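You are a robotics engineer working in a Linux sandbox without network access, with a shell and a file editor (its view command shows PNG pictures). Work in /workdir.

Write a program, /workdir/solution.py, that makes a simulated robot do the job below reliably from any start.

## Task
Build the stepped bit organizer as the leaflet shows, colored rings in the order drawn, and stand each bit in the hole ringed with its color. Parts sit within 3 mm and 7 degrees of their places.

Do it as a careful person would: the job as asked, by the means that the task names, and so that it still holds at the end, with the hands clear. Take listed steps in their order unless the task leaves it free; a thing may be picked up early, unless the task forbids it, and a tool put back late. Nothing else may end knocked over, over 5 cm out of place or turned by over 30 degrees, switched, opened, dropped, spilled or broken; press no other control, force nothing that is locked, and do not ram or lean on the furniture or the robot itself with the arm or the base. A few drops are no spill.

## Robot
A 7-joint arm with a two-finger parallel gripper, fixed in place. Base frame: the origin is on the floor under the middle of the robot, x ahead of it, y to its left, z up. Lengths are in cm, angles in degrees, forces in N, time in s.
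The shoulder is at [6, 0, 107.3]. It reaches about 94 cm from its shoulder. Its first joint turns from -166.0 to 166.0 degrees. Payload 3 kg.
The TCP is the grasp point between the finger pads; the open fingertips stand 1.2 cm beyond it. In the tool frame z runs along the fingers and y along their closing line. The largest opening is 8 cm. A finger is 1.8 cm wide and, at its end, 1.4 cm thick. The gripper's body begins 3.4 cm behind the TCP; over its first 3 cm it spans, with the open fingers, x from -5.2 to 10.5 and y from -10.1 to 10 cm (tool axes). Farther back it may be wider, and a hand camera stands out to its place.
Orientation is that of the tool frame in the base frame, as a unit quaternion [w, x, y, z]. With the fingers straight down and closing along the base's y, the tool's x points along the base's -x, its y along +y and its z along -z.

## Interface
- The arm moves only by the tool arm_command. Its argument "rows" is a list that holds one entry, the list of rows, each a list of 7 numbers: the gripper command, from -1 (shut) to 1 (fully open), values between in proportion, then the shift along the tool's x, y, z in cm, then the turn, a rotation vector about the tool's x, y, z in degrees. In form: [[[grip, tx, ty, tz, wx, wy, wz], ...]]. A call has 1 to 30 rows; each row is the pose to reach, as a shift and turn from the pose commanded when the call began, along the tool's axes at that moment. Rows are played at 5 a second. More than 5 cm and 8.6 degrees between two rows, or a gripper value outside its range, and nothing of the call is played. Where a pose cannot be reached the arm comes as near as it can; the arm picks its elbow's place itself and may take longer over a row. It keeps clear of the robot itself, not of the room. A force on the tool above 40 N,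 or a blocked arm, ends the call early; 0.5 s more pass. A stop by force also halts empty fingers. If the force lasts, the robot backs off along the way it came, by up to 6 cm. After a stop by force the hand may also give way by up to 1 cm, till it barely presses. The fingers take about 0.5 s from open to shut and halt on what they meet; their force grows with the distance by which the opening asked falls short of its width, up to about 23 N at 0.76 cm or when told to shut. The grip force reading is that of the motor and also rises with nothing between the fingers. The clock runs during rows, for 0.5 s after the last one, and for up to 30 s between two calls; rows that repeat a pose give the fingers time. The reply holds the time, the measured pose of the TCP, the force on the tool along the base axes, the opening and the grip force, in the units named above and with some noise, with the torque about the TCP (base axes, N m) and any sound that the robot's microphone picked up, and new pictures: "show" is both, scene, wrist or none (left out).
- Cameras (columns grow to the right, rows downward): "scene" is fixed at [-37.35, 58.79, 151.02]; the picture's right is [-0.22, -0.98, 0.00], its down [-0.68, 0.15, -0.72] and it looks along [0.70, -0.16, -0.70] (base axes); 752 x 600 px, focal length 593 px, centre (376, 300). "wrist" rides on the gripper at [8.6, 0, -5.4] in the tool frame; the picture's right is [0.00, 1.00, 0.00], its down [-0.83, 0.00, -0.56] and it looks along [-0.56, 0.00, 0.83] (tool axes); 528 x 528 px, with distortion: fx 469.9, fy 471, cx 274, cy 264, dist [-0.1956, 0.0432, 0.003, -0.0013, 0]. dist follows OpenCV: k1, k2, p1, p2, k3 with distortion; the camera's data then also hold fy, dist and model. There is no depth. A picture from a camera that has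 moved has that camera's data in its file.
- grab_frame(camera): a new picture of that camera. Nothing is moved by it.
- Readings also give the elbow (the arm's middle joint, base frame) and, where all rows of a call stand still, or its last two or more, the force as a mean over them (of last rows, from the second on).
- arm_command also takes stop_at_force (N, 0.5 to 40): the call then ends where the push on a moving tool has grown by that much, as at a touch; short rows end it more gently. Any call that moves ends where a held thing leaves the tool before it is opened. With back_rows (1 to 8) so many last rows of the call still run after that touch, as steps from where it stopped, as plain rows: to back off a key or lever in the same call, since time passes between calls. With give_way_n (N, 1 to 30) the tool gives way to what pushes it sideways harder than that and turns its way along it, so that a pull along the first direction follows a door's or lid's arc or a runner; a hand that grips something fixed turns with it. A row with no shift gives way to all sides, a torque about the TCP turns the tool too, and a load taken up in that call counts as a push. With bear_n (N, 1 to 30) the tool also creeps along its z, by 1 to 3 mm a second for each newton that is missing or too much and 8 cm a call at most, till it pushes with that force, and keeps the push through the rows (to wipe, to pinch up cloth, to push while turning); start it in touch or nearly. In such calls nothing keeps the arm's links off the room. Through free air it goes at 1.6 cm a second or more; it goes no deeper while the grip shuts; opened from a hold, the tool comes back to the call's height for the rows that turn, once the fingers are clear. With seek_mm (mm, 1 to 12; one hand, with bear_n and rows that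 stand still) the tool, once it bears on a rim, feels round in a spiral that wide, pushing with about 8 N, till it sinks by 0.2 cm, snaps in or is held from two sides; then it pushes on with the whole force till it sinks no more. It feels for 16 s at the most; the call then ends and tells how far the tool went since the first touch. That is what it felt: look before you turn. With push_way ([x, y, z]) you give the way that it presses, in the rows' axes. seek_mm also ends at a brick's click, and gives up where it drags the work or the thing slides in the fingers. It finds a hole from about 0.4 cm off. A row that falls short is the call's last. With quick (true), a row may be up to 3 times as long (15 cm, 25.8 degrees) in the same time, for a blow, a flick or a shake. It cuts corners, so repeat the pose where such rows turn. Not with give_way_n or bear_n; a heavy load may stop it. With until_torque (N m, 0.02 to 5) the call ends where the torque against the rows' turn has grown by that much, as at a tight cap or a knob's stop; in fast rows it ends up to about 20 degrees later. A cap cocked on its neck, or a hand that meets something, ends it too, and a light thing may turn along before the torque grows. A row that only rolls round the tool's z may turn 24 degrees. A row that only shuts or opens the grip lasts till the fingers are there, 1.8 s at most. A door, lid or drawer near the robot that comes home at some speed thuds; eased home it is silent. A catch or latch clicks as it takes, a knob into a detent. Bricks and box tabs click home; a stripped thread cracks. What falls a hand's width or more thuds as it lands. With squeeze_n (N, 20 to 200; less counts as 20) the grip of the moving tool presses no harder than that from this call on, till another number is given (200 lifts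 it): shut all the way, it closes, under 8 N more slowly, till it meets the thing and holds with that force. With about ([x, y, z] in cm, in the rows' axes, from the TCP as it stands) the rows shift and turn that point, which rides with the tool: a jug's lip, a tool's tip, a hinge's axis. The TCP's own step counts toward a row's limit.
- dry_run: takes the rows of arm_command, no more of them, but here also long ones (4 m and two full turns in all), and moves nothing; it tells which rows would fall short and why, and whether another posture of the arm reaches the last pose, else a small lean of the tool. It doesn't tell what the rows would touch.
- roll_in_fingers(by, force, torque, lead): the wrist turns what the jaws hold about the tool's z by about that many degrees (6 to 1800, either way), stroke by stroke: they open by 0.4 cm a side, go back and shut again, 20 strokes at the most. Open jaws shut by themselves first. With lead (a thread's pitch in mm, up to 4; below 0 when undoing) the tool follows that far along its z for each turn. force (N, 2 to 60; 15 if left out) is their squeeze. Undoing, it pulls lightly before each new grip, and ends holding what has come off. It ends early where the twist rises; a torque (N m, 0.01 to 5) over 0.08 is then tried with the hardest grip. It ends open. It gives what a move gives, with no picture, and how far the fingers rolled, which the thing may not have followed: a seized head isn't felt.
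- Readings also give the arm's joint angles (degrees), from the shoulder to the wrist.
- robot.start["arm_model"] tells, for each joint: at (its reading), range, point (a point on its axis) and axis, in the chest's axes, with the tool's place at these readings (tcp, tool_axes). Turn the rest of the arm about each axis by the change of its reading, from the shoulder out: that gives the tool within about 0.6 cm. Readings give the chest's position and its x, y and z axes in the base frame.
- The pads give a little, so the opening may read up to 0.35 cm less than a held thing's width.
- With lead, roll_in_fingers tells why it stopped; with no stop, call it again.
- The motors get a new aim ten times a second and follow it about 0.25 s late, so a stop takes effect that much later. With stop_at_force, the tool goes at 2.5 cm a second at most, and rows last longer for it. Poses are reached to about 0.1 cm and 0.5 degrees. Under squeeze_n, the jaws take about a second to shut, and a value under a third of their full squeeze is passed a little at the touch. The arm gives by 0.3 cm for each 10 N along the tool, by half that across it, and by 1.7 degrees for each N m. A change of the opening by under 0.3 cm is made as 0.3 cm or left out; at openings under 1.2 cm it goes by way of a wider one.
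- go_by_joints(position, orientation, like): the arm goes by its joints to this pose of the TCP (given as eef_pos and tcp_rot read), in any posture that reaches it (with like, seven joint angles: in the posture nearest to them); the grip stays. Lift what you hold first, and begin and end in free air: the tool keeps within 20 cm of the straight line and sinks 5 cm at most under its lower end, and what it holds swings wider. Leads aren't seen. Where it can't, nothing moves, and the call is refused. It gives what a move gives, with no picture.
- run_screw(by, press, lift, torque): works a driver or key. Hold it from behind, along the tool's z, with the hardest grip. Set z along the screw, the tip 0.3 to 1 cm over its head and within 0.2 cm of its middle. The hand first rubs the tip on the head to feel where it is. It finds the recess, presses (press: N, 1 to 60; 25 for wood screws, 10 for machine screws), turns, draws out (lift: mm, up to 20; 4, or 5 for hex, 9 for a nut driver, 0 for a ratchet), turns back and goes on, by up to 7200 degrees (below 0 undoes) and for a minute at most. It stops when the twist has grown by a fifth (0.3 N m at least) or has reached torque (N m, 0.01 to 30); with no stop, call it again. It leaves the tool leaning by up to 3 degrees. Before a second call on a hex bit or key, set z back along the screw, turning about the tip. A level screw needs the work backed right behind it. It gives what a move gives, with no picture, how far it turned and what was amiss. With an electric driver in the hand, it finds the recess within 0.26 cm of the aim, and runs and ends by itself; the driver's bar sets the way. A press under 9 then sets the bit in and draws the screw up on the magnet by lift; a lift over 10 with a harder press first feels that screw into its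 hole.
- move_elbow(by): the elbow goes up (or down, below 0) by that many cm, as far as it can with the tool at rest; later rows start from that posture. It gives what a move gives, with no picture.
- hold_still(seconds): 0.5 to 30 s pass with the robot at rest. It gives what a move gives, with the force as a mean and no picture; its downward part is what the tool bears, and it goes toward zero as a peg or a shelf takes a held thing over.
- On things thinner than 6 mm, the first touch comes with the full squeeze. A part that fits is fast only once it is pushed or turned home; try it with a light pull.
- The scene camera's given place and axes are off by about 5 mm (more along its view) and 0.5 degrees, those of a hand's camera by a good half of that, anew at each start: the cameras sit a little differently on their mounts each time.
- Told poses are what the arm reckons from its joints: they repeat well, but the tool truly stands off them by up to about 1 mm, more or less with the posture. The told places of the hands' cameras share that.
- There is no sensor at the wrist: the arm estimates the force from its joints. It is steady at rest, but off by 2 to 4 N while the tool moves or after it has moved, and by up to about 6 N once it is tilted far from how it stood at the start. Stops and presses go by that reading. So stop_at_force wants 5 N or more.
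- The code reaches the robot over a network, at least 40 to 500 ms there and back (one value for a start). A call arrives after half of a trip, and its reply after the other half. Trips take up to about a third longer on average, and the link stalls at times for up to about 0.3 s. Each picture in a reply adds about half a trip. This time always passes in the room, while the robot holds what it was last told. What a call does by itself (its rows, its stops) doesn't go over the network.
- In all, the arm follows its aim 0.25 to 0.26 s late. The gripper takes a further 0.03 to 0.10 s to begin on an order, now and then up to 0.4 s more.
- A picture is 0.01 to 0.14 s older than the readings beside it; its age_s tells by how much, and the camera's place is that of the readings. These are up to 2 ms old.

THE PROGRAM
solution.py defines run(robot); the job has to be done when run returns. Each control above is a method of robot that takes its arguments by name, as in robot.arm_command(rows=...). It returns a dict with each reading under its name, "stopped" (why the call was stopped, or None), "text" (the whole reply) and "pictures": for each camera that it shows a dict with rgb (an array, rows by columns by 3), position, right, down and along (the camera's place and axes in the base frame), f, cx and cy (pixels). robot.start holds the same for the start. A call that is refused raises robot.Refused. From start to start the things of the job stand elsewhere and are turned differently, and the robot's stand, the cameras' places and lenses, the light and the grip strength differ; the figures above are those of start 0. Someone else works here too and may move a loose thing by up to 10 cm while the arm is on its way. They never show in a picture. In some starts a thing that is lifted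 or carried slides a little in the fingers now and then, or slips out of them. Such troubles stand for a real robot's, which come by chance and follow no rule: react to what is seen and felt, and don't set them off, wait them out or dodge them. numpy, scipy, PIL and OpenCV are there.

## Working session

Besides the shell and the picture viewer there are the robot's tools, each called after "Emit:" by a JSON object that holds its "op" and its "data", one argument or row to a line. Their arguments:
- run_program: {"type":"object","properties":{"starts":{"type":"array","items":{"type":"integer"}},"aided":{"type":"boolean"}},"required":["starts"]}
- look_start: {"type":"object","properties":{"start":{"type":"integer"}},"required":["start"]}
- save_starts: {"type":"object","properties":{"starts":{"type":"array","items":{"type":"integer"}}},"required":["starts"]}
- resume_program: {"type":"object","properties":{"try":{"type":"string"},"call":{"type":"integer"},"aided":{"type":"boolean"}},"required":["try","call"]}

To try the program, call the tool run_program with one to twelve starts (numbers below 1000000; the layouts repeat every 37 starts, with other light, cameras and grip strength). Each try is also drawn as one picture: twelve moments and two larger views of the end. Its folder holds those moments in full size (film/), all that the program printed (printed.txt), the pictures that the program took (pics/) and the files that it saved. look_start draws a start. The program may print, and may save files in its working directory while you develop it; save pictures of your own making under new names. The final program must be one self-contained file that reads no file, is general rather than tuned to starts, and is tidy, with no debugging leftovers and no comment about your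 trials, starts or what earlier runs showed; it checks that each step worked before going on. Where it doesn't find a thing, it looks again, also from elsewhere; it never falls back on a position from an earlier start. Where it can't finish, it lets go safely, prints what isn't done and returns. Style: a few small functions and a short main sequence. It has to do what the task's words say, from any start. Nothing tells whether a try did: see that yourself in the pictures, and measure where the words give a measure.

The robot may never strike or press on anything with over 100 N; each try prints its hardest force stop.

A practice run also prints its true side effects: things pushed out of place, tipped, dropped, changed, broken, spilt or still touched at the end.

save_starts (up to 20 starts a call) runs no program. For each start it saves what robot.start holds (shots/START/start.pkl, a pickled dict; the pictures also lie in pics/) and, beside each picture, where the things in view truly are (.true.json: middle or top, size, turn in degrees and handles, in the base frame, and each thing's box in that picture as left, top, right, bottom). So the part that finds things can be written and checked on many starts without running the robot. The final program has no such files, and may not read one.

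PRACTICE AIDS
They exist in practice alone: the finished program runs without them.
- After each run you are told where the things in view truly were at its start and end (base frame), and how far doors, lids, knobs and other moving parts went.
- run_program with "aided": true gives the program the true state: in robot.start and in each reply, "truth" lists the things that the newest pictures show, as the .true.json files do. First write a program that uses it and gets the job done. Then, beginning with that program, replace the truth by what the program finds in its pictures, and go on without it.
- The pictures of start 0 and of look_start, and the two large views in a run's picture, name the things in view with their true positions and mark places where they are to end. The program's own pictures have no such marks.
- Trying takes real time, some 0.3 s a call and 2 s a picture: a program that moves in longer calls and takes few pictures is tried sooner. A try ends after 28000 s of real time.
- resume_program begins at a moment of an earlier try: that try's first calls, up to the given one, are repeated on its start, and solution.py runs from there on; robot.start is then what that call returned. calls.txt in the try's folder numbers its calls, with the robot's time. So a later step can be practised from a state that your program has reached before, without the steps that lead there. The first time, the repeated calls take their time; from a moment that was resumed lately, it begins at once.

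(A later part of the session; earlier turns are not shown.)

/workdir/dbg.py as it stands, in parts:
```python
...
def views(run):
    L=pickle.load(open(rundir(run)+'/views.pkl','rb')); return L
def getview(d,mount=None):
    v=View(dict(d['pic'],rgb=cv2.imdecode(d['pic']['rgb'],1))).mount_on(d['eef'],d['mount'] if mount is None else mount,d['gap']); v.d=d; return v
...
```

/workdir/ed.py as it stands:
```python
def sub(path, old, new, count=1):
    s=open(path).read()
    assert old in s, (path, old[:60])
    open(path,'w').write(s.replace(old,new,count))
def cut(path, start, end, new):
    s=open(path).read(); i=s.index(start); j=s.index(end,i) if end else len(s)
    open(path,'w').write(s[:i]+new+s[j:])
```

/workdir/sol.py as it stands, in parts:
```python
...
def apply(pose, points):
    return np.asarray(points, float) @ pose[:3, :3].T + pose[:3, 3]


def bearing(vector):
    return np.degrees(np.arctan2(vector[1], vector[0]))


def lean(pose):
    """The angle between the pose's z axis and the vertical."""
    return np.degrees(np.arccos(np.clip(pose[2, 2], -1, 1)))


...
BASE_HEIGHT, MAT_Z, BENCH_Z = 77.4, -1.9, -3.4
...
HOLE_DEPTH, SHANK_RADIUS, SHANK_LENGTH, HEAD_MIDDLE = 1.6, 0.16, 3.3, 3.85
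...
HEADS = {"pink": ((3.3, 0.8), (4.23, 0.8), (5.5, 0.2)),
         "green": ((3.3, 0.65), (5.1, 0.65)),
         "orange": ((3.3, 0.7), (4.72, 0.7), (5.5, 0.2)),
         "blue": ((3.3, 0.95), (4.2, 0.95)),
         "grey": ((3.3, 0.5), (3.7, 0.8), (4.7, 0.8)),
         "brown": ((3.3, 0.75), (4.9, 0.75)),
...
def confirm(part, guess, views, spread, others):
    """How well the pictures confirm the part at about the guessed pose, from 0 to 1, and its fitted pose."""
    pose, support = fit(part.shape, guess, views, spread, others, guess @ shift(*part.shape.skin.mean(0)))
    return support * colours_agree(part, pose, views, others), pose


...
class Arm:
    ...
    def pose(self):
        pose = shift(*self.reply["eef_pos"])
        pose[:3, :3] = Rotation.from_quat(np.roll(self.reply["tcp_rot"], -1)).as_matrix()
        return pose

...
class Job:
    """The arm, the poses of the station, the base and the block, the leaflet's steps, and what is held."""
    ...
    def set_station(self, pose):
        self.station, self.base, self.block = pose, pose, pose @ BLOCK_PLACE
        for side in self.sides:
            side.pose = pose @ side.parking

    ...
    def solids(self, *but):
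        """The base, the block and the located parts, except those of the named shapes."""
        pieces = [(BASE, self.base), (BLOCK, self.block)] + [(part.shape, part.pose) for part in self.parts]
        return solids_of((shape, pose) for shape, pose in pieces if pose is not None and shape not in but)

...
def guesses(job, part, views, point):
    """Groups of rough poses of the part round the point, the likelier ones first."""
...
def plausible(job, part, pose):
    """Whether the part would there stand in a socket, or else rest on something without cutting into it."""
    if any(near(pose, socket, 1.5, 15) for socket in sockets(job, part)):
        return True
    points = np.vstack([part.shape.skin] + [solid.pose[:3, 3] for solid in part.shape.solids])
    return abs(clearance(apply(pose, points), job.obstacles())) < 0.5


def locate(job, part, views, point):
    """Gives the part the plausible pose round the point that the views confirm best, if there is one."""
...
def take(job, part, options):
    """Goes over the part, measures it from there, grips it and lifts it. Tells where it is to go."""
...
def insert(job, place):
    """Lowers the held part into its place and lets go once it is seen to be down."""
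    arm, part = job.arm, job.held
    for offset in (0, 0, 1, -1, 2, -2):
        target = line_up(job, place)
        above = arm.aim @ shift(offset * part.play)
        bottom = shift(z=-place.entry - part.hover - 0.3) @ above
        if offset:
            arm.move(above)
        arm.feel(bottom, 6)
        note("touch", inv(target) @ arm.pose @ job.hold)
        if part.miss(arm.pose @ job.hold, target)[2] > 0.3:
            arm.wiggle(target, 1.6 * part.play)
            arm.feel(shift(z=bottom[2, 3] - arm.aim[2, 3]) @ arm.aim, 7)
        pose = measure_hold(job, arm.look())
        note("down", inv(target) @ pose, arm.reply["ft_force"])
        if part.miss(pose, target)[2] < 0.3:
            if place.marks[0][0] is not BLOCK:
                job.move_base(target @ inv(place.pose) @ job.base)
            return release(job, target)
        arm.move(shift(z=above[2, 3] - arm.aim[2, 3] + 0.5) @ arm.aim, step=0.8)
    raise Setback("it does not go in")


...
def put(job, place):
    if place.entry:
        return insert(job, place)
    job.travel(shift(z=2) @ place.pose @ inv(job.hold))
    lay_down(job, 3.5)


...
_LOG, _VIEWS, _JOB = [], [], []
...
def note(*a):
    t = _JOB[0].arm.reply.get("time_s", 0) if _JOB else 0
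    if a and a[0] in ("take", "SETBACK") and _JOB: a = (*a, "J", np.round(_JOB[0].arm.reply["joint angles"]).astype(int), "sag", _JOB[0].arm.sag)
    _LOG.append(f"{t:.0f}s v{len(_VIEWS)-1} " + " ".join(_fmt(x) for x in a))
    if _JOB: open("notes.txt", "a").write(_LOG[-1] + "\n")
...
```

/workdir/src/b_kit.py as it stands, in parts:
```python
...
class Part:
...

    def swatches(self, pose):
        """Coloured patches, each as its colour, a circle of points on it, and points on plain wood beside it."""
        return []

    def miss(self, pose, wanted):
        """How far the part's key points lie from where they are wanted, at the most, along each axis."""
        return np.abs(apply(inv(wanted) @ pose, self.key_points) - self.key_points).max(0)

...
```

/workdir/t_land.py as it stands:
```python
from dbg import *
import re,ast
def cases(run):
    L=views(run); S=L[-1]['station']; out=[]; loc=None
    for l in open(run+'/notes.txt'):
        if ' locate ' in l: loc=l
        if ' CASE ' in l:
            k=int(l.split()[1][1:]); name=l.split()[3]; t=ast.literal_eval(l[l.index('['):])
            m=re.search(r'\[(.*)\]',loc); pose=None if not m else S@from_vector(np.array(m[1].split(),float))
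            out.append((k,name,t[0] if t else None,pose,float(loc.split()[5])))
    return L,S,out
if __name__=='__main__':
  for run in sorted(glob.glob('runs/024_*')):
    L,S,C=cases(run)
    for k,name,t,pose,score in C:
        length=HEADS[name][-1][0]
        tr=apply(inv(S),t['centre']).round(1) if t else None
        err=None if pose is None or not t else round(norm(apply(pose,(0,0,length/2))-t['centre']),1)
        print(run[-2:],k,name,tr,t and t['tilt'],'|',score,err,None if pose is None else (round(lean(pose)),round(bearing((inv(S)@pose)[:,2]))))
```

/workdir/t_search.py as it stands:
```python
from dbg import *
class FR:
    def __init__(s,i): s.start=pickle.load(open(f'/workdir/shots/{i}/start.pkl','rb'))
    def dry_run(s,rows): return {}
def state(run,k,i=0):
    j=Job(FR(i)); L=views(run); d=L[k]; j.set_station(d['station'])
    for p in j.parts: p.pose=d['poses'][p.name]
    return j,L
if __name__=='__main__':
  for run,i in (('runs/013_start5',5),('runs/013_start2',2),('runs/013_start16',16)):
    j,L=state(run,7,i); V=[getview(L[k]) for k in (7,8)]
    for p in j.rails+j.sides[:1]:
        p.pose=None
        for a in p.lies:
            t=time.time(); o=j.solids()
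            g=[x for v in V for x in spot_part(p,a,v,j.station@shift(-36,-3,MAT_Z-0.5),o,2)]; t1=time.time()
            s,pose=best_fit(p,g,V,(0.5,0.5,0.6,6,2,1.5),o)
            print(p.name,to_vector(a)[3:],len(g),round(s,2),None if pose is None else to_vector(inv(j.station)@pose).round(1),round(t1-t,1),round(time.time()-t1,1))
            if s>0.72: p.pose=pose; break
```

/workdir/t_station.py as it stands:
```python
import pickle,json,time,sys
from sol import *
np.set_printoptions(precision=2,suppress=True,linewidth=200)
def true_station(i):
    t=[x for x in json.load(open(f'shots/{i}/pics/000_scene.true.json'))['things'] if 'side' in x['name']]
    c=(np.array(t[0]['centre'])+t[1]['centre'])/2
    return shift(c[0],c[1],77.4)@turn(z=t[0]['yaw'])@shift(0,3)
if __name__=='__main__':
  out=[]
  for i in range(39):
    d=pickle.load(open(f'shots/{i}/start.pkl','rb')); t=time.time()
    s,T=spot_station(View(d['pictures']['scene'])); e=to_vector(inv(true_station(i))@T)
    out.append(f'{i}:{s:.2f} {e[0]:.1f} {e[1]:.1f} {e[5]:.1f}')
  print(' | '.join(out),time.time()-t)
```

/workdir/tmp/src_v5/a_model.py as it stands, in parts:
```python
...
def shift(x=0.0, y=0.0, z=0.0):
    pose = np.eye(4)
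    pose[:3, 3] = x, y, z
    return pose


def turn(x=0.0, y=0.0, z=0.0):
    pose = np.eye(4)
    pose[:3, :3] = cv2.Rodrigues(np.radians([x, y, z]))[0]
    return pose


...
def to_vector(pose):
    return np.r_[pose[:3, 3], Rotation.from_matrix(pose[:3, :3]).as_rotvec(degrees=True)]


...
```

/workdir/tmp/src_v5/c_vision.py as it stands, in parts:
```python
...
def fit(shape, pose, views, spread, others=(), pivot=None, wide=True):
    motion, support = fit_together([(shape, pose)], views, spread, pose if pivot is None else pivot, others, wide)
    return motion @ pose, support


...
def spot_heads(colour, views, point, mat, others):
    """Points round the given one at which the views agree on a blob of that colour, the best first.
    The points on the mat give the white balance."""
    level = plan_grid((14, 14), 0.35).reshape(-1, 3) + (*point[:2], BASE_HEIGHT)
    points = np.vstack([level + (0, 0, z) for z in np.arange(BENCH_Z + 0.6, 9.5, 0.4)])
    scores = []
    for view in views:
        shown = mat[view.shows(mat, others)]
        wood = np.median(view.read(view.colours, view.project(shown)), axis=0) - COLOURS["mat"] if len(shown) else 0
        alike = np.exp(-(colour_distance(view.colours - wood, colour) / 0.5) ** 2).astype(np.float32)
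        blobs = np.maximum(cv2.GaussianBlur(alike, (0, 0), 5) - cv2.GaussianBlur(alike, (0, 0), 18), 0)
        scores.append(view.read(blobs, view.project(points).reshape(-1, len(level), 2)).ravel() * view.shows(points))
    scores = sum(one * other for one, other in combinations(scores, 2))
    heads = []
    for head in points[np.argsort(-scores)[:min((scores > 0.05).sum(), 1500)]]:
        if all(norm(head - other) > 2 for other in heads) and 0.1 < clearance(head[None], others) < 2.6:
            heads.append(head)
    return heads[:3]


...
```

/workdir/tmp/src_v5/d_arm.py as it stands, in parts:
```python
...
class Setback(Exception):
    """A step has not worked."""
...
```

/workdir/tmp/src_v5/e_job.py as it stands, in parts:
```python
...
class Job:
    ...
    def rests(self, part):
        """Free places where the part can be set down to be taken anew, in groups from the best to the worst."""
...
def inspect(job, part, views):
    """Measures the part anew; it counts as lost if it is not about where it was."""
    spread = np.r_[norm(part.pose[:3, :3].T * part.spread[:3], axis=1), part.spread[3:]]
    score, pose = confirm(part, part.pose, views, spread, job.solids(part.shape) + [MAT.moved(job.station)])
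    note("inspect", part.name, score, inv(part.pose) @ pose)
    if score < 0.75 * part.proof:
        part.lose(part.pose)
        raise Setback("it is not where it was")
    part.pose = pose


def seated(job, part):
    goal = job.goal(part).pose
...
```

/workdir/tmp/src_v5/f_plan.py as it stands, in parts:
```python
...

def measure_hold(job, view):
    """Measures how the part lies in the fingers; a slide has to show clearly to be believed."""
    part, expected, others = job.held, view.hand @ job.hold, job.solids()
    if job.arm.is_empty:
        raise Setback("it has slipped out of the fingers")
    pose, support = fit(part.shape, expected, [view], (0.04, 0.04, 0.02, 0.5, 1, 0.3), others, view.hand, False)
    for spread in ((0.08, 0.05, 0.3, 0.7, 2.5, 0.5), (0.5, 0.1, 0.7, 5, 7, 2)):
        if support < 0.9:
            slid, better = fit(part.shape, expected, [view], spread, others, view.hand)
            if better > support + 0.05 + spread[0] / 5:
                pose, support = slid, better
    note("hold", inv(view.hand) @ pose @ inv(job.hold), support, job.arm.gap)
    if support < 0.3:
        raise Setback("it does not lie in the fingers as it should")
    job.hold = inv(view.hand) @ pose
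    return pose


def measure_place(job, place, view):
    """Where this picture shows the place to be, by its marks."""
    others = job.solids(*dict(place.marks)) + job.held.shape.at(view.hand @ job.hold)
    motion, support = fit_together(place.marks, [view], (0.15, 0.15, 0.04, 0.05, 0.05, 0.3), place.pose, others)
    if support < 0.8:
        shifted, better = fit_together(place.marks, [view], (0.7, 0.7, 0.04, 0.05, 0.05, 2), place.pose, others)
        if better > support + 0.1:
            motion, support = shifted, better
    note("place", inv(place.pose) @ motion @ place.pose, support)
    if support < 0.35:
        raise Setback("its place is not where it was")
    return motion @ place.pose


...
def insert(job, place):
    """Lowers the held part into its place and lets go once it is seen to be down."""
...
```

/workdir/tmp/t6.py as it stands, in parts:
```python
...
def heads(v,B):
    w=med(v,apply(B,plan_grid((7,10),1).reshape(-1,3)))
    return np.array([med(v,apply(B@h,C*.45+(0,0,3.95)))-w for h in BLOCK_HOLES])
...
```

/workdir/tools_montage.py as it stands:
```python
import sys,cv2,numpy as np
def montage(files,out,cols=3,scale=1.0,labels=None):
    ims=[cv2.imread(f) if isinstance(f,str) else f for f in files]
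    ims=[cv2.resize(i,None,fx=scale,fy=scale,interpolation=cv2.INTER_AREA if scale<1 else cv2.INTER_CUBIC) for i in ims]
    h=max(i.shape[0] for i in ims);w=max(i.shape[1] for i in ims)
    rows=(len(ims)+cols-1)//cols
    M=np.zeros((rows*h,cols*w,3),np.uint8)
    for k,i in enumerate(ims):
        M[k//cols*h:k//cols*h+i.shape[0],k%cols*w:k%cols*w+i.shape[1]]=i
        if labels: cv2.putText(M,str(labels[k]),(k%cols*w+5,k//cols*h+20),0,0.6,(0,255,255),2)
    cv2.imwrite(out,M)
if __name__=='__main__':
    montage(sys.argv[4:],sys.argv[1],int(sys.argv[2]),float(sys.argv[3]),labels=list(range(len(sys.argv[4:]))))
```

```bash
cd /workdir && sed -i "s/s,T=spot_station(View(d\['pictures'\]\['scene'\]));/T=spot_station(View(d['pictures']['scene'])); s=0;/" t_station.py && python t_station.py && cat > t_loc.py <<'E'
"""re-run locate on the 60 drop cases and list the misses"""
from t_land import *
from t_search import FR
from multiprocessing import Pool
def one(a):
    run,i=a; L,S,C=cases(run); k,name,t,pose,score=C[i]
    if t is None or t['centre'][2]<70: return None
    length=HEADS[name][-1][0]
    j=Job(FR(int(run.split('start')[1]))); j.set_station(S)
    for p in j.parts: p.pose=L[k]['poses'][p.name]; p.done=p.pose is not None and norm((p.pose-j.base@p.goal)[:3,3])<0.5
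    b=[b for b in j.bits if b.colour==name][0]; b.pose=None; V=[getview(L[k-1]),getview(L[k])]
    for o in j.bits:
        if o is not b and o.done and any(c[1]==o.colour for c in C[:i]): o.pose=None; o.done=False
    point=np.r_[L[k-2]['eef'][:2],BASE_HEIGHT+MAT_Z]
    locate(j,b,V,point)
    err=None if b.pose is None else norm(apply(b.pose,(0,0,length/2))-t['centre'])
    return (err is not None and err<0.6), f"{run[-2:]} {k} {name} {apply(inv(S),t['centre']).round(1)} {t['tilt']} err {err if err is None else round(err,1)} {sol._LOG[-1].split()[5]}"
if __name__=='__main__':
    with Pool() as P: R=[r for r in P.imap(one,[(r,i) for r in sorted(glob.glob('runs/024_*')) for i in range(12)]) if r]
    print(sum(ok for ok,_ in R),len(R)); print('\n'.join(s for ok,s in R if not ok))
E
time python t_loc.py
```

```text
0:0.00 -2.0 0.5 1.5 | 1:0.00 -1.2 -0.7 0.0 | 2:0.00 0.0 0.9 1.5 | 3:0.00 -1.2 -2.7 0.0 | 4:0.00 1.7 -1.7 0.0 | 5:0.00 0.7 -0.1 -1.5 | 6:0.00 0.8 0.3 0.0 | 7:0.00 -0.2 -0.7 0.0 | 8:0.00 1.0 0.8 1.5 | 9:0.00 0.7 -1.7 0.0 | 10:0.00 -2.2 0.3 0.0 | 11:0.00 0.7 -1.3 -1.5 | 12:0.00 -0.6 -1.1 -1.5 | 13:0.00 0.8 0.3 0.0 | 14:0.00 -0.2 -0.7 0.0 | 15:0.00 -1.3 -1.7 0.0 | 16:0.00 -0.2 0.3 0.0 | 17:0.00 1.8 0.3 0.0 | 18:0.00 0.0 -0.1 1.5 | 19:0.00 -1.2 -0.7 0.0 | 20:0.00 -0.3 0.3 0.0 | 21:0.00 -1.3 -0.7 0.0 | 22:0.00 -0.2 0.3 0.0 | 23:0.00 -1.3 1.3 0.0 | 24:0.00 -1.1 0.1 1.5 | 25:0.00 -1.2 -0.7 0.0 | 26:0.00 0.7 0.3 0.0 | 27:0.00 -2.2 -1.7 0.0 | 28:0.00 -1.3 -0.7 0.0 | 29:0.00 -0.2 -1.7 0.0 | 30:0.00 0.8 0.3 0.0 | 31:0.00 -0.2 -0.7 0.0 | 32:0.00 -0.4 0.5 -1.5 | 33:0.00 -0.2 1.3 0.0 | 34:0.00 0.8 -0.7 0.0 | 35:0.00 -0.2 -0.7 0.0 | 36:0.00 -0.2 -0.7 0.0 | 37:0.00 -0.2 0.3 0.0 | 38:0.00 -1.2 0.3 0.0 0.1458141803741455
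38 58
12 57 teal [18.4 -3.1 -2.4] 90 err None 0.42
12 67 black [18.5 -7.7 -2.4] 79 err None 0.42
12 82 pink [16.   2.9 -1.1] 90 err None 0.42
12 87 green [ 7.9 -7.1  0.6] 90 err 1.9 0.45
12 92 orange [16.8  2.6 -0.9] 99 err None 0.42
14 48 yellow [16.2  4.3 -0.7] 90 err 3.5 0.48
14 53 teal [14.4  0.1 -1.3] 90 err 1.2 0.49
14 58 brown [16.6  1.  -0.7] 102 err None 0.42
14 73 purple [16.4 -6.   0.4] 180 err None 0.42
17 51 teal [19.5  3.3 -1.4] 84 err None 0.42
17 73 red [25.1 -1.1  1.2] 91 err None 0.42
19 53 teal [18.6 -0.1 -2.4] 90 err None 0.42
19 63 black [20.  -2.1 -0.8] 116 err None 0.42
19 83 green [ 21.8 -13.9  -1.3] 90 err None 0.42
19 88 orange [18.1  1.7 -1.2] 91 err None 0.42
19 93 blue [-0.9 -7.1  1. ] 92 err None 0.42
t5 51 white [18.1  1.2 -0.9] 90 err None 0.42
t5 56 yellow [15.5  3.9 -0.2] 43 err 3.5 0.53
t5 66 brown [18.5  3.  -1.2] 90 err None 0.42
t5 76 red [17.   0.7 -0.8] 91 err None 0.42
real	6m17.560s
user	12m25.119s
sys	0m2.383s
```

```bash
cd /workdir && cat > t_loc2.py <<'E'
from dbg import *
from t_search import FR
def job_at(run,k):
    L=views(run); j=Job(FR(int(run.split('start')[1])%37)); j.set_station(L[k]['station'])
    for p in j.parts: p.pose=L[k]['poses'][p.name]; p.done=p.pose is not None and norm((p.pose-j.base@p.goal)[:3,3])<0.8
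    return j,L
def diagnose(run,k,colour,point=None):
    j,L=job_at(run,k); V=[getview(L[i]) for i in range(k-2,k+1)]; b=[b for b in j.bits if b.colour==colour][0]; b.pose=None; S=j.station
    point=np.mean([v.pose[:3,3]+v.pose[:3,2]*26 for v in V],0)
    print(run,k,colour,'point',apply(inv(S),point).round(1))
    others=j.solids(); out=[]
    for g in guesses(j,b,V,point):
        if not g: continue
        R=sorted([(*confirm(b,x,V,b.wide_spread,others),) for x in g],key=lambda r:-r[0])
        print('  head',apply(inv(S)@g[0],(0,0,HEAD_MIDDLE)).round(1),[(round(s,2),round(lean(p)),plausible(j,b,p)) for s,p in R[:4]]); out.append(R[0])
    return j,V,b,out
if __name__=='__main__':
    diagnose('runs/027_start63',65,'teal'); diagnose('runs/027_start63',71,'teal')
E
python t_loc2.py; for s in 60 57 47 53; do echo == $s; grep "purple\|black\|teal" runs/027_start$s/notes.txt | grep -v "None$" | sed 's/ J \[.*//' | cut -c1-150 | grep -A9 "dropped" | head -24; done
```

```text
runs/027_start63 65 teal point [ 8.5  3.6 -1.9]
  head [ 6.4  4.7 10.3] [(np.float64(0.18), 10, True), (np.float64(0.11), 16, np.False_), (np.float64(0.0), 6, True)]
  head [19.6  1.9 -1.6] [(np.float64(0.24), 87, np.False_), (np.float64(0.22), 59, np.False_), (np.float64(0.17), 121, np.False_), (np.float64(0.16), 116, np.False_)]
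  head [19.7 -3.6 -1.6] [(np.float64(0.27), 87, np.False_), (np.float64(0.26), 15, np.False_), (np.float64(0.24), 161, np.False_), (np.float64(0.23), 154, np.False_)]
  head [19.7 -0.1 -1.2] [(np.float64(0.22), 152, np.False_), (np.float64(0.22), 82, np.True_), (np.float64(0.2), 65, np.False_), (np.float64(0.19), 158, np.False_)]
runs/027_start63 71 teal point [-12.   -6.   -1.9]
  head [-7.8  0.   7.8] [(np.float64(0.17), 11, True), (np.float64(0.15), 13, True), (np.float64(0.13), 10, True)]
  head [-5.1 -4.5  4. ] [(np.float64(0.26), 148, np.False_), (np.float64(0.25), 146, np.False_), (np.float64(0.25), 14, np.False_), (np.float64(0.24), 158, np.False_)]
== 60
628s v92 SETBACK install purple bit dropped on purpose [   9.72   -0.76   11.52  127.37 -126.92    0.7 ]
762s v114 SETBACK install purple bit it is not found [ -44.51    5.72   12.64 -176.03   28.82   11.65]
778s v118 locate purple bit 0.58 [ 15.06  -3.53   2.7  -68.88 166.21   0.59]
800s v119 inspect purple bit 0.63 [-0.03 -0.06  0.01  0.21 -0.36  0.  ]
800s v119 take purple bit [  15.13   -3.52   -0.07 -178.44   -0.02   22.86] 3.61 -1.21 [ -32.1    -4.9     0.91 -115.34  -88.5    91.83]
833s v122 locate purple bit 0.48 [-30.82  -4.57  -1.66  18.03 -74.42  21.95]
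853s v123 inspect purple bit 0.62 [-0.05 -0.04  0.03 -0.22  0.5   0.  ]
853s v123 take purple bit [-34.31  -6.36  -0.15 -37.24 160.67   5.93] 3.60 7.40 [  7.66   0.19   4.    -0.     0.   -29.84]
885s v128 inspect purple bit 0.75 [-0.07 -0.09  0.    0.4  -0.17 -0.  ]
1129s v166 inspect teal bit 0.60 [ 0.01  0.02  0.   -0.09  0.06 -0.  ]
== 57
615s v76 SETBACK install black bit dropped on purpose [   8.84   -2.28   11.24 -126.63  126.88    0.49]
820s v98 SETBACK install black bit it is not found [ -44.31    5.76   13.29 -176.2    28.15   11.99]
868s v105 inspect purple bit 0.80 [-0.04  0.28  0.01 -0.13  0.05  0.  ]
868s v105 take purple bit [  29.94  -11.22    2.71  127.2  -127.17    0.09] 3.60 0.00 [ 7.72  0.1   4.    0.   -0.   90.08]
902s v109 inspect purple bit 0.79 [ 0.11 -0.02  0.    0.23  0.92 -0.  ]
1008s v121 locate black bit 0.45 [  36.2    -6.62    4.74   56.2  -157.65  -28.31]
1038s v122 inspect black bit 0.09 [ 0.01  0.03  0.02 -0.03 -0.06  0.  ]
1038s v122 SETBACK install black bit it is not where it was [ 33.34  -5.16   7.42  21.61 163.55  -2.86]
1228s v144 SETBACK install black bit it is not found [ -44.28    5.75   13.28 -175.96   27.87   11.78]
1886s v228 inspect teal bit 0.69 [ 0.07  0.04  0.   -0.03  0.25  0.  ]
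== 47
549s v70 SETBACK install teal bit dropped on purpose [  12.82    1.74   13.19 -127.08  126.94    0.44]
565s v74 locate teal bit 0.44 [ 20.12   0.09  -1.04 -30.18 -88.84 -28.43]
585s v75 inspect teal bit 0.31 [-0.01  0.06 -0.04  0.33  0.13  0.  ]
585s v75 SETBACK install teal bit it is not where it was [  18.7     1.44    5.41 -168.92   44.82   22.1 ]
628s v83 locate teal bit 0.45 [ 20.17   0.29  -1.38 -26.07 -84.47 -27.06]
647s v84 inspect teal bit 0.31 [ 0.02  0.04 -0.06 -0.1  -0.42  0.  ]
647s v84 SETBACK install teal bit it is not where it was [  18.65    1.52    5.41 -168.48   45.47   22.05]
667s v88 locate teal bit 0.46 [ 20.13   0.3   -1.41 -26.78 -85.62 -27.78]
667s v88 SETBACK install teal bit no grip reaches it [ 22.95  -2.36  14.62 167.08 -58.29  11.88]
702s v89 SETBACK install teal bit no grip reaches it [ 22.95  -2.36  14.62 167.08 -58.29  11.88]
--
976s v118 SETBACK install purple bit dropped on purpose [  13.92   -3.01   10.7   127.11 -126.97   -0.36]
992s v122 locate purple bit 0.47 [ 20.17  -2.16  -0.71  -1.45 -90.17  -1.44]
1015s v123 inspect purple bit 0.47 [ 0.02  0.05  0.02  0.05 -0.22  0.  ]
1015s v123 take purple bit [  16.29   -1.99    0.17    0.07 -165.22    0.02] 3.62 -2.25 [-27.58  -3.83  -0.8   80.18 -61.52  80.18]
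1051s v126 locate purple bit 0.42 [-27.52  -4.02  -0.78  79.35 -61.27  80.21]
1065s v127 inspect purple bit 0.57 [ 0.02 -0.03  0.12  0.2  -0.63 -0.  ]
1065s v127 take purple bit [ -26.4    -8.14   -0.23 -125.44   96.66   33.63] 3.60 7.40 [   7.88    0.01    4.      0.      0.   -105.1 ]
1106s v132 inspect purple bit 0.77 [-0.1  -0.04  0.    0.15 -0.62  0.  ]
1613s v206 inspect teal bit 0.69 [-0.05 -0.04  0.    0.03 -0.07  0.  ]
1613s v206 inspect black bit 0.43 [-0.07  0.07  0.   -0.18 -0.11  0.  ]
== 53
538s v71 SETBACK install black bit dropped on purpose [  11.17   -3.07   11.   -127.16  127.15   -0.67]
646s v84 locate black bit 0.49 [  -6.01   -2.     12.14  -25.95 -143.51  -31.16]
667s v85 inspect black bit 0.17 [ 0.15 -0.12  0.03 -0.09 -0.55  0.  ]
667s v85 SETBACK install black bit it is not where it was [-10.44   1.46  14.88 161.15 -43.27  43.6 ]
709s v93 locate black bit 0.50 [ -8.02   8.72   0.46 115.04  -7.44 130.05]
709s v93 SETBACK install black bit no grip reaches it [ -2.46  -2.67  15.12 177.14 -21.29  12.55]
779s v100 inspect purple bit 0.78 [-0.01 -0.01  0.    0.61 -0.44  0.  ]
779s v100 take purple bit [  29.95  -11.59    2.7  -126.76  126.75    0.18] 3.60 0.00 [ 7.78  0.01  4.   -0.   -0.   89.99]
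810s v104 inspect purple bit 0.89 [ 0.09 -0.02  0.   -0.02  0.91 -0.  ]
810s v104 SETBACK install black bit no grip reaches it [   7.87   -0.09   13.72 -126.82  126.15    1.88]
```

```bash
cd /workdir && for s in 47 60; do echo == $s; grep " J \[\|ELBOW" runs/027_start$s/notes.txt | sed -E 's/ \[[^J]*J / /' | cut -c1-130 | tail -22; done; grep -B6 -A3 "fell short" runs/027_start47/notes.txt | cut -c1-190
```

```text
== 47
761s v95 take teal bit [23 58 -2 68 39 57 74] sag 1.71
813s v99 take teal bit [ 85  44 -17  95 -12  40  92] sag 3.54
868s v104 SETBACK install brown bit the arm fell short [  18   90  119    6 -116   86  -22] sag 5.47
869s v105 SETBACK install brown bit no grip reaches it [  18   90  119    6 -116   86  -22] sag 5.47
891s v107 take black bit [ -15   79   73   93 -120   99  -57] sag 20.15
920s v111 ELBOW [1.6, 75.7, 78.0, 99.3, -120.1, 97.4, -64.0] [36.5, 39.1, 22.3, 97.6, -77.7, 58.6, -59.3] 7.05 [-0.05 -0.02  0.   
930s v112 take red bit [  6  62  17  57 -16  55  -8] sag 2.92
961s v117 take purple bit [  0  42  20  92 -18  49 -19] sag 4.96
976s v118 SETBACK install purple bit dropped on purpose [ 13  44  22  85 -18  55  -4] sag 5.23
1015s v123 take purple bit [17 54 12 72  5 60 67] sag 2.18
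1065s v127 take purple bit [ 67  37  -7 118 -36  -5  39] sag 0.57
1118s v133 take brown bit [  9  64  21  58 -21  47  -1] sag 3.58
1152s v138 take pink bit [ 10  65  20  50 -20  68 -18] sag 2.70
1186s v143 take green bit [ -2  46  19  84 -18  52 -23] sag 4.72
1218s v148 take orange bit [  4  51  19  75 -18  56 -18] sag 4.38
1233s v149 SETBACK install orange bit dropped on purpose [ 18  40  24  95 -20  50   4] sag 5.85
1384s v171 SETBACK install orange bit it is not found [ 52  72  36  45 -17  53 -49] sag 3.17
1394s v173 take blue bit [  8  37  14  98 -12  45 -18] sag 3.44
1423s v178 take grey bit [  7  56  12  65 -11  60 -26] sag 2.24
1598s v203 SETBACK install orange bit it is not found [ 54  71  30  45 -11  53 -51] sag 2.65
1765s v227 SETBACK install orange bit it is not found [ 58  69  22  46  -2  52 -54] sag 1.86
1921s v249 SETBACK install orange bit it is not found [ 61  68  14  45   7  53 -56] sag 0.81
== 60
331s v55 SETBACK install brown bit dropped on purpose [ 21  43   4  80  -2  48 -10] sag 0.86
368s v60 take brown bit [ 36  43 -19 105   5   6  20] sag 4.89
423s v64 take brown bit [ 94  42 -23 101  -5  40  95] sag 5.39
466s v70 take black bit [ 20  42  -5  90   4  49 -31] sag 1.20
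492s v75 take red bit [ 12  57  -2  64   8  52 -38] sag 0.61
504s v76 SETBACK install red bit dropped on purpose [ 23  42  -3  87   8  44 -29] sag 0.99
528s v81 take red bit [  13   50   10   80  -10   51 -109] sag 2.52
571s v85 take red bit [ 56  31   8 134  13 -16 -18] sag 0.97
616s v91 take purple bit [  5  38   6  96  -5  46 -32] sag 1.57
628s v92 SETBACK install purple bit dropped on purpose [ 22  37   9  92  -8  51 -11] sag 2.12
762s v114 SETBACK install purple bit it is not found [ 58  65  27  46 -21  67 -40] sag 2.88
800s v119 take purple bit [  -3   50   29   87  -11   54 -110] sag 7.15
853s v123 take purple bit [ 80  39 -10 101 -15  41 103] sag 1.62
893s v129 take pink bit [ 12  51   2  75   3  47 -33] sag 0.25
921s v134 take green bit [  8  43  -2  88   2  50 -39] sag 0.42
952s v139 take orange bit [ 17  56   3  65   1  52 -27] sag 0.51
964s v140 SETBACK install orange bit dropped on purpose [ 26  30   4 102   1  39 -16] sag 0.63
996s v145 take orange bit [ 32  46 -12  88  12  47  46] sag 3.18
1037s v149 take orange bit [ 82  32 -18 131   4  -8  16] sag 4.41
1067s v154 ELBOW [-17.0, 34.3, 52.4, 134.7, -162.8, 43.9, -36.2] [4.3, 24.8, 33.0, 133.6, -164.1, 40.1, -21.8] 8.27 [ 0.01 -0.03  
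1076s v155 take blue bit [-12  38  28 102 -24  46 -16] sag 7.23
1101s v160 take grey bit [ -6  55  23  70 -22  60 -25] sag 4.97
841s v102 line up [-0.04 -0.01  0.06 -0.01  0.21  0.07] [0.04 0.01 0.06]
842s v102 touch [-0.06  0.03  1.58 -0.06  0.35  0.14]
851s v103 hold [ 0.    0.    0.    0.   -0.33  0.01] 0.93 1.18
851s v103 down [-0.    0.01  0.12  0.24 -0.46 -0.14] [0.1, 0.9, 4.1]
856s v104 inspect teal bit 0.85 [ 0.03 -0.01 -0.    0.59  0.23 -0.  ]
856s v104 seated? [  -0.02   -0.02    0.04    0.62   -0.37 -105.  ]
868s v104 STOP the arm fell short [-1.4, -1.0, 2.9]
868s v104 SETBACK install brown bit the arm fell short [  27.59    3.48   12.98 -123.86  122.89    8.29] J [  18   90  119    6 -116   86  -22] sag 5.47
869s v105 SETBACK install brown bit no grip reaches it [  27.58    3.49   13.   -123.95  122.75    8.12] J [  18   90  119    6 -116   86  -22] sag 5.47
891s v107 inspect black bit 0.83 [ 0.03 -0.12  0.    0.47 -0.11  0.  ]
891s v107 take black bit [  24.72   -6.14    2.58 -163.96    0.25  -73.18] 2.70 4.80 [  -2.53    0.11    4.      0.      0.   -150.05] J [ -15   79   73   93 -120   99  -57] sag 20.15
```

```bash
cd /workdir && python - <<'E'
from ed import *
A,B,C,D,E_,F=['src/'+n for n in ('a_model.py','b_kit.py','c_vision.py','d_arm.py','e_job.py','f_plan.py')]
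sub(C,'    return heads[:3]','    return heads[:6]')
sub(E_,'if score < 0.75 * part.proof:','if score < part.proof - 0.17:')
sub(E_,'''    part.pose = pose


def seated''','''    part.pose = part.settled(pose)


def seated''')
sub(B,'''    def miss(self, pose, wanted):''','''    def settled(self, pose):
        """The measured pose, refined by what is known of how the part rests."""
        return pose

    def miss(self, pose, wanted):''')
sub(B,'''    def swatches(self, pose):
        wood = circle''','''    def settled(self, pose):
        """A bit that lies about level rests on the flank of its head, and so quite level."""
        head, error = shift(*apply(pose, (0, 0, HEAD_MIDDLE))), 90 - lean(pose)
        return head @ turn(*error * np.cross((0, 0, 1), pose[:3, 2])) @ inv(head) @ pose if abs(error) < 6 else pose

    def swatches(self, pose):
        wood = circle''')
cut(F,'def measure_hold(','def measure_place(','''def measure_hold(job, view):
    """Measures how the part lies in the fingers; a slide has to show clearly to be believed.
    The pitch of a bit that is seen end-on hardly shows, and is mostly kept as it was."""
    part, expected, others = job.held, view.hand @ job.hold, job.solids()
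    if job.arm.is_empty:
        raise Setback("it has slipped out of the fingers")
    scale = (1, 1, 1, 1, 0.15 if isinstance(part, Bit) and lean(job.hold) < 128 else 1, 1)
    spreads = np.array([(0.04, 0.04, 0.02, 0.5, 1, 0.3), (0.08, 0.05, 0.3, 0.7, 2.5, 0.5), (0.5, 0.1, 0.7, 5, 7, 2)])
    pose, support = fit(part.shape, expected, [view], spreads[0] * scale, others, view.hand, False)
    for spread in spreads[1:] * scale:
        if support < 0.9:
            slid, better = fit(part.shape, expected, [view], spread, others, view.hand)
            if better > support + 0.05 + spread[0] / 5:
                pose, support = slid, better
    note("hold", inv(view.hand) @ pose @ inv(job.hold), support, job.arm.gap)
    if support < 0.3:
        raise Setback("it does not lie in the fingers as it should")
    job.hold = inv(view.hand) @ pose
    return pose


''')
E
./build.sh; python - <<'E'
import sys; sys.path.insert(0,'/workdir')
from t_loc2 import *
b=PARTS['white bit']; p=turn(z=40)@turn(y=94); print(lean(b.settled(p)), apply(p,(0,0,3.85))-apply(b.settled(p),(0,0,3.85)))
diagnose('runs/027_start63',65,'teal')
# end-on holds: what each stage makes of them
import re
for run,ks in (('runs/027_start66',range(57,71)),('runs/027_start66',range(147,156)),('runs/025_start27',range(161,168))):
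    L=views(run); j,_=job_at(run,ks[0]); j.held=[p for p in j.parts if p.name==L[ks[0]]['held']][0]; j.hold=L[ks[0]]['hold']; h0=j.hold; out=[]
    for k in ks:
        try: measure_hold(j,getview(L[k])); d=to_vector(j.hold@inv(h0)); out.append(f"{k}: {d[0]:.2f} {d[1]:.2f} {d[2]:.2f} r{d[3]:.1f} p{d[4]:.1f} s{sol._LOG[-1].split(']')[1].split()[0]}")
        except Setback as e: out.append(f'{k} {e}')
    print(run,'\n  '+'\n  '.join(out))
E
```

```text
90.0097437989607 [-0.  0.  0.]
runs/027_start63 65 teal point [ 8.5  3.6 -1.9]
  head [ 6.4  4.7 10.3] [(np.float64(0.18), 10, True), (np.float64(0.11), 16, np.False_), (np.float64(0.0), 6, True)]
  head [19.6  1.9 -1.6] [(np.float64(0.24), 87, np.False_), (np.float64(0.22), 59, np.False_), (np.float64(0.17), 121, np.False_), (np.float64(0.16), 116, np.False_)]
  head [19.7 -3.6 -1.6] [(np.float64(0.27), 87, np.False_), (np.float64(0.26), 15, np.False_), (np.float64(0.24), 161, np.False_), (np.float64(0.23), 154, np.False_)]
  head [19.7 -0.1 -1.2] [(np.float64(0.22), 152, np.False_), (np.float64(0.22), 82, np.True_), (np.float64(0.2), 65, np.False_), (np.float64(0.19), 158, np.False_)]
  head [12.5 17.9  1.6] [(np.float64(0.35), 62, np.False_), (np.float64(0.35), 136, np.False_), (np.float64(0.34), 69, np.False_), (np.float64(0.33), 83, np.False_)]
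  head [17.2 -5.1 -1.6] [(np.float64(0.25), 86, np.True_), (np.float64(0.23), 88, np.False_), (np.float64(0.2), 14, np.False_), (np.float64(0.2), 121, np.False_)]
runs/027_start66 
  57: -0.06 -0.00 -0.03 r0.0 p-0.0 s0.70
  58: -0.40 -0.01 0.15 r0.6 p-0.2 s0.82
  59: -0.40 -0.01 0.16 r0.6 p-0.2 s0.80
  60: -0.44 -0.02 0.21 r0.7 p-0.2 s0.64
  61: -0.44 -0.02 0.21 r0.7 p-0.2 s0.67
  62: -0.45 -0.02 0.21 r0.8 p-0.2 s0.66
  63: -0.61 -0.02 0.38 r1.9 p-0.2 s0.70
  64: -0.61 -0.02 0.38 r1.9 p-0.2 s0.65
  65: -0.83 -0.01 0.43 r2.6 p-0.1 s0.68
  66: -0.83 -0.02 0.44 r2.6 p-0.1 s0.69
  67: -0.82 -0.02 0.58 r2.7 p-0.1 s0.38
  68: -0.82 -0.02 0.58 r2.7 p-0.1 s0.39
  69: -0.82 -0.02 0.58 r2.7 p-0.1 s0.37
  70 it does not lie in the fingers as it should
runs/027_start66 
  147: -0.14 -0.00 -0.06 r0.9 p0.5 s0.71
  148: -0.24 -0.01 0.03 r0.8 p0.1 s0.89
  149: -0.24 -0.00 0.03 r0.8 p0.1 s0.86
  150: -0.25 -0.01 0.07 r0.8 p0.1 s0.64
  151: -0.26 -0.02 0.08 r0.8 p0.1 s0.59
  152: -0.26 -0.01 0.08 r0.8 p0.1 s0.60
  153: -0.24 -0.01 0.08 r0.8 p0.1 s0.40
  154: -0.27 -0.02 0.14 r0.9 p0.1 s0.49
  155: -0.28 -0.02 0.14 r0.9 p0.1 s0.52
runs/025_start27 
  161: -0.01 0.01 -0.12 r0.1 p-0.0 s0.56
  162: -0.16 0.01 -0.00 r-0.9 p0.4 s0.87
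  163: -0.16 0.01 -0.00 r-0.9 p0.5 s0.97
  164: -0.15 0.02 0.00 r-0.9 p0.6 s0.77
  165: -0.14 0.02 -0.00 r-0.8 p0.6 s0.70
  166: -0.14 0.02 -0.00 r-0.8 p0.6 s0.77
  167: -0.11 0.02 -0.05 r-0.8 p0.7 s0.65
```

```bash
cd /workdir && python - <<'E'
from ed import *
sub('src/f_plan.py','''        above = arm.aim @ shift(offset * part.play)
''','''        above = shift(*offset * part.play * turn(z=bearing(arm.aim[:, 0]))[:3, 0]) @ arm.aim
''')
E
./build.sh; cat > sab2.py <<'E'


# ===== test hook: every bit is laid on the mat first, to practise taking lying bits =====
_install = install
def install(job, part):
    if part in job.bits and not hasattr(part, "laid") and part.pose is not None:
        part.laid = True
        return put(job, take(job, part, [(job.rests(part)[1], part.grips)]))
    _install(job, part)
E
cat sol.py sab2.py > solution.py
```

```text
(no output)
```

Emit:
{"op": "run_program", "data": {
  "starts": [66,27,57],
  "aided": true
}}

```text
start 66: the program ran to its end; ended at 1534 s after 755 calls; force stops 0; side effects: rack bit3 on the floor; picture: runs/028_start66/film.png
truly, at the start (base frame, cm): stepped side middle [41.1, 41.8, 78.6], turned -45.0 degrees; stepped side middle [67.2, 15.6, 78.6], turned -45.0 degrees; pink cone stone middle [77.1, 9.2, 78.7], turned -45.0 degrees; green barrel stone middle [72.8, -2.1, 78.5], turned -45.0 degrees; orange bullet stone middle [77.4, 16.7, 78.7], turned -45.0 degrees; blue wheel stone middle [65.8, 5.0, 78.1], turned -45.0 degrees; grey cup stone middle [76.7, 1.8, 78.3], turned -45.0 degrees; five hole rail middle [32.6, 50.3, 76.5], turned 45.0 degrees; brown coarse drum middle [81.0, 13.1, 78.4], turned -45.0 degrees; black fine drum middle [69.7, 8.9, 78.3], turned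 -45.0 degrees; red flap sander middle [80.6, 5.7, 78.1], turned -45.0 degrees; purple abrasive buff middle [69.3, 1.5, 78.2], turned -45.0 degrees; four hole rail middle [28.1, 54.7, 76.5], turned 45.0 degrees; white felt bob middle [73.5, 12.8, 78.3], turned -45.0 degrees; yellow cotton mop middle [84.5, 9.6, 78.2], turned -45.0 degrees; teal rubber point middle [73.2, 5.3, 78.8], turned -45.0 degrees
truly, at the end (base frame, cm): stepped side middle [47.8, 39.1, 80.4], turned -45.0 degrees; stepped side middle [64.7, 22.4, 80.4], turned -45.0 degrees; pink cone stone middle [46.7, 33.7, 81.8], turned -53.0 degrees; green barrel stone middle [49.8, 30.6, 81.6], turned -45.0 degrees; orange bullet stone middle [53.0, 27.5, 81.8], turned -45.0 degrees; grey cup stone middle [59.2, 21.3, 81.4], turned 96.0 degrees; five hole rail middle [53.0, 27.5, 79.6], turned -45.0 degrees; brown coarse drum middle [50.7, 36.1, 83.9], turned -44.0 degrees; black fine drum middle [54.3, 32.6, 83.8], turned -44.0 degrees; red flap sander middle [58.1, 28.9, 83.6], turned -45.0 degrees; purple abrasive buff middle [61.7, 25.3, 83.7], turned 43.0 degrees; four hole rail middle [56.2, 30.8, 82.0], turned -45.0 degrees; white felt bob middle [54.9, 38.6, 86.1], turned -44.0 degrees; yellow cotton mop middle [59.4, 34.1, 86.0], turned -44.0 degrees; three hole rail middle [59.4, 34.1, 84.4], turned -45.0 degrees
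install white bit: no grip reaches it
install yellow bit: no grip reaches it
install teal bit: no grip reaches it
install brown bit: no grip reaches it
install black bit: no grip reaches it
install red bit: no grip reaches it
install green bit: no grip reaches it
install orange bit: no grip reaches it
install blue bit: stopped in row 4: the held thing left the tool; the commanded pose is now the measured one
install blue bit: stopped in row 14: the held thing left the tool; the commanded pose is now the measured one
install blue bit: it is not found
install blue bit: it is not found
install blue bit: it is not found
install blue bit: it is not found
Not done: blue bit

start 27: the program ran to its end; ended at 1313 s after 643 calls; force stops 0; side effects: none; picture: runs/028_start27/film.png
truly, at the start (base frame, cm): stepped side middle [41.1, 48.9, 78.6], turned -45.0 degrees; stepped side middle [67.2, 22.7, 78.6], turned -45.0 degrees; pink cone stone middle [77.1, 16.3, 78.7], turned -45.0 degrees; green barrel stone middle [72.8, 5.0, 78.5], turned -45.0 degrees; orange bullet stone middle [77.4, 23.7, 78.7], turned -45.0 degrees; blue wheel stone middle [65.8, 12.1, 78.1], turned -45.0 degrees; grey cup stone middle [76.7, 8.9, 78.3], turned -45.0 degrees; five hole rail middle [32.6, 57.3, 76.5], turned 45.0 degrees; brown coarse drum middle [81.0, 20.2, 78.4], turned -45.0 degrees; black fine drum middle [69.7, 16.0, 78.3], turned -45.0 degrees; red flap sander middle [80.6, 12.8, 78.1], turned -45.0 degrees; purple abrasive buff middle [69.3, 8.5, 78.2], turned -45.0 degrees; four hole rail middle [24.3, 61.4, 76.5], turned -118.0 degrees; white felt bob middle [73.5, 19.8, 78.3], turned -45.0 degrees; yellow cotton mop middle [84.5,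 16.7, 78.2], turned -45.0 degrees; teal rubber point middle [73.2, 12.4, 78.8], turned -45.0 degrees
truly, at the end (base frame, cm): stepped side middle [47.9, 46.3, 80.4], turned -45.0 degrees; stepped side middle [64.7, 29.5, 80.4], turned -45.0 degrees; pink cone stone middle [46.8, 40.8, 81.8], turned -40.0 degrees; green barrel stone middle [49.9, 37.7, 81.6], turned -45.0 degrees; orange bullet stone middle [53.0, 34.6, 81.8], turned -45.0 degrees; blue wheel stone middle [56.2, 31.5, 81.1], turned 174.0 degrees; grey cup stone middle [59.2, 28.4, 81.4], turned 90.0 degrees; five hole rail middle [53.0, 34.6, 79.6], turned -45.0 degrees; brown coarse drum middle [50.7, 43.6, 84.1], turned -44.0 degrees; black fine drum middle [54.4, 40.0, 84.3], turned -44.0 degrees; red flap sander middle [58.2, 36.4, 84.3], turned -44.0 degrees; purple abrasive buff middle [61.9, 32.8, 84.7], turned -45.0 degrees; four hole rail middle [56.4, 38.1, 82.6], turned -44.0 degrees; white felt bob middle [54.9, 45.7, 86.1], turned -45.0 degrees; yellow cotton mop middle [59.6, 41.2, 86.0], turned -45.0 degrees; teal rubber point middle [64.0, 36.5, 86.7], turned -47.0 degrees
install white bit: no grip reaches it
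install yellow bit: no grip reaches it
install teal bit: no grip reaches it
install brown bit: no grip reaches it
install black bit: no grip reaches it
install red bit: no grip reaches it
install purple bit: no grip reaches it
install green bit: no grip reaches it
install orange bit: no grip reaches it
install blue bit: it does not lie in the fingers as it should
install blue bit: it does not lie in the fingers as it should
install blue bit: the arm fell short
free_hand: the arm fell short
free_hand: the arm fell short
install blue bit: it is not where it was
inspect brown bit: it is not where it was
inspect black bit: it is not where it was
inspect red bit: it is not where it was
inspect purple bit: it is not where it was
install four hole rail: no grip reaches it
install four hole rail: no grip reaches it
make_room four hole rail: no bit can be moved out of its way
Not done: four hole rail, brown bit, black bit, red bit, purple bit

start 57: the program ran to its end; ended at 1003 s after 450 calls; force stops 0; side effects: none; picture: runs/028_start57/film.png
truly, at the start (base frame, cm): stepped side middle [44.6, 52.4, 78.6], turned -45.0 degrees; stepped side middle [70.8, 26.2, 78.6], turned -45.0 degrees; pink cone stone middle [80.6, 19.8, 78.7], turned -45.0 degrees; green barrel stone middle [76.4, 8.5, 78.5], turned -45.0 degrees; orange bullet stone middle [81.0, 27.3, 78.7], turned -45.0 degrees; blue wheel stone middle [69.3, 15.6, 78.1], turned -45.0 degrees; grey cup stone middle [80.3, 12.4, 78.3], turned -45.0 degrees; five hole rail middle [36.1, 60.9, 76.5], turned 45.0 degrees; brown coarse drum middle [84.5, 23.7, 78.4], turned -45.0 degrees; black fine drum middle [73.2, 19.5, 78.3], turned -45.0 degrees; red flap sander middle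 [84.2, 16.3, 78.1], turned -45.0 degrees; purple abrasive buff middle [72.8, 12.1, 78.2], turned -45.0 degrees; four hole rail middle [30.8, 73.8, 76.1], turned -105.0 degrees; white felt bob middle [77.1, 23.4, 78.3], turned -45.0 degrees; yellow cotton mop middle [88.0, 20.2, 78.2], turned -45.0 degrees; teal rubber point middle [76.7, 15.9, 78.8], turned -45.0 degrees
truly, at the end (base frame, cm): stepped side middle [51.5, 49.9, 80.4], turned -45.0 degrees; stepped side middle [68.3, 33.0, 80.4], turned -45.0 degrees; pink cone stone middle [50.4, 44.4, 81.8], turned -44.0 degrees; green barrel stone middle [53.5, 41.3, 81.6], turned -46.0 degrees; orange bullet stone middle [56.6, 38.2, 81.8], turned -45.0 degrees; blue wheel stone middle [59.7, 35.1, 81.1], turned 2.0 degrees; grey cup stone middle [62.8, 31.9, 81.4], turned -36.0 degrees; five hole rail middle [56.6, 38.2, 79.6], turned -45.0 degrees; brown coarse drum middle [54.4, 47.0, 83.9], turned -31.0 degrees; black fine drum middle [58.1, 43.3, 83.8], turned -46.0 degrees; red flap sander middle [61.7, 39.6, 83.6], turned -45.0 degrees; purple abrasive buff middle [65.4, 35.9, 83.7], turned -45.0 degrees; four hole rail middle [59.9, 41.4, 82.0], turned -45.0 degrees; white felt bob middle [58.6, 49.2, 86.1], turned -45.0 degrees; yellow cotton mop middle [63.1, 44.7, 86.0], turned -16.0 degrees; teal rubber point middle [67.6, 40.1, 86.7], turned -45.0 degrees
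install white bit: no grip reaches it
install yellow bit: no grip reaches it
install teal bit: no grip reaches it
install brown bit: no grip reaches it
install black bit: no grip reaches it
install red bit: no grip reaches it
install purple bit: no grip reaches it
install green bit: no grip reaches it
install orange bit: no grip reaches it
install grey bit: stopped in row 6: the held thing left the tool; the commanded pose is now the measured one
The organizer is built and filled.
```

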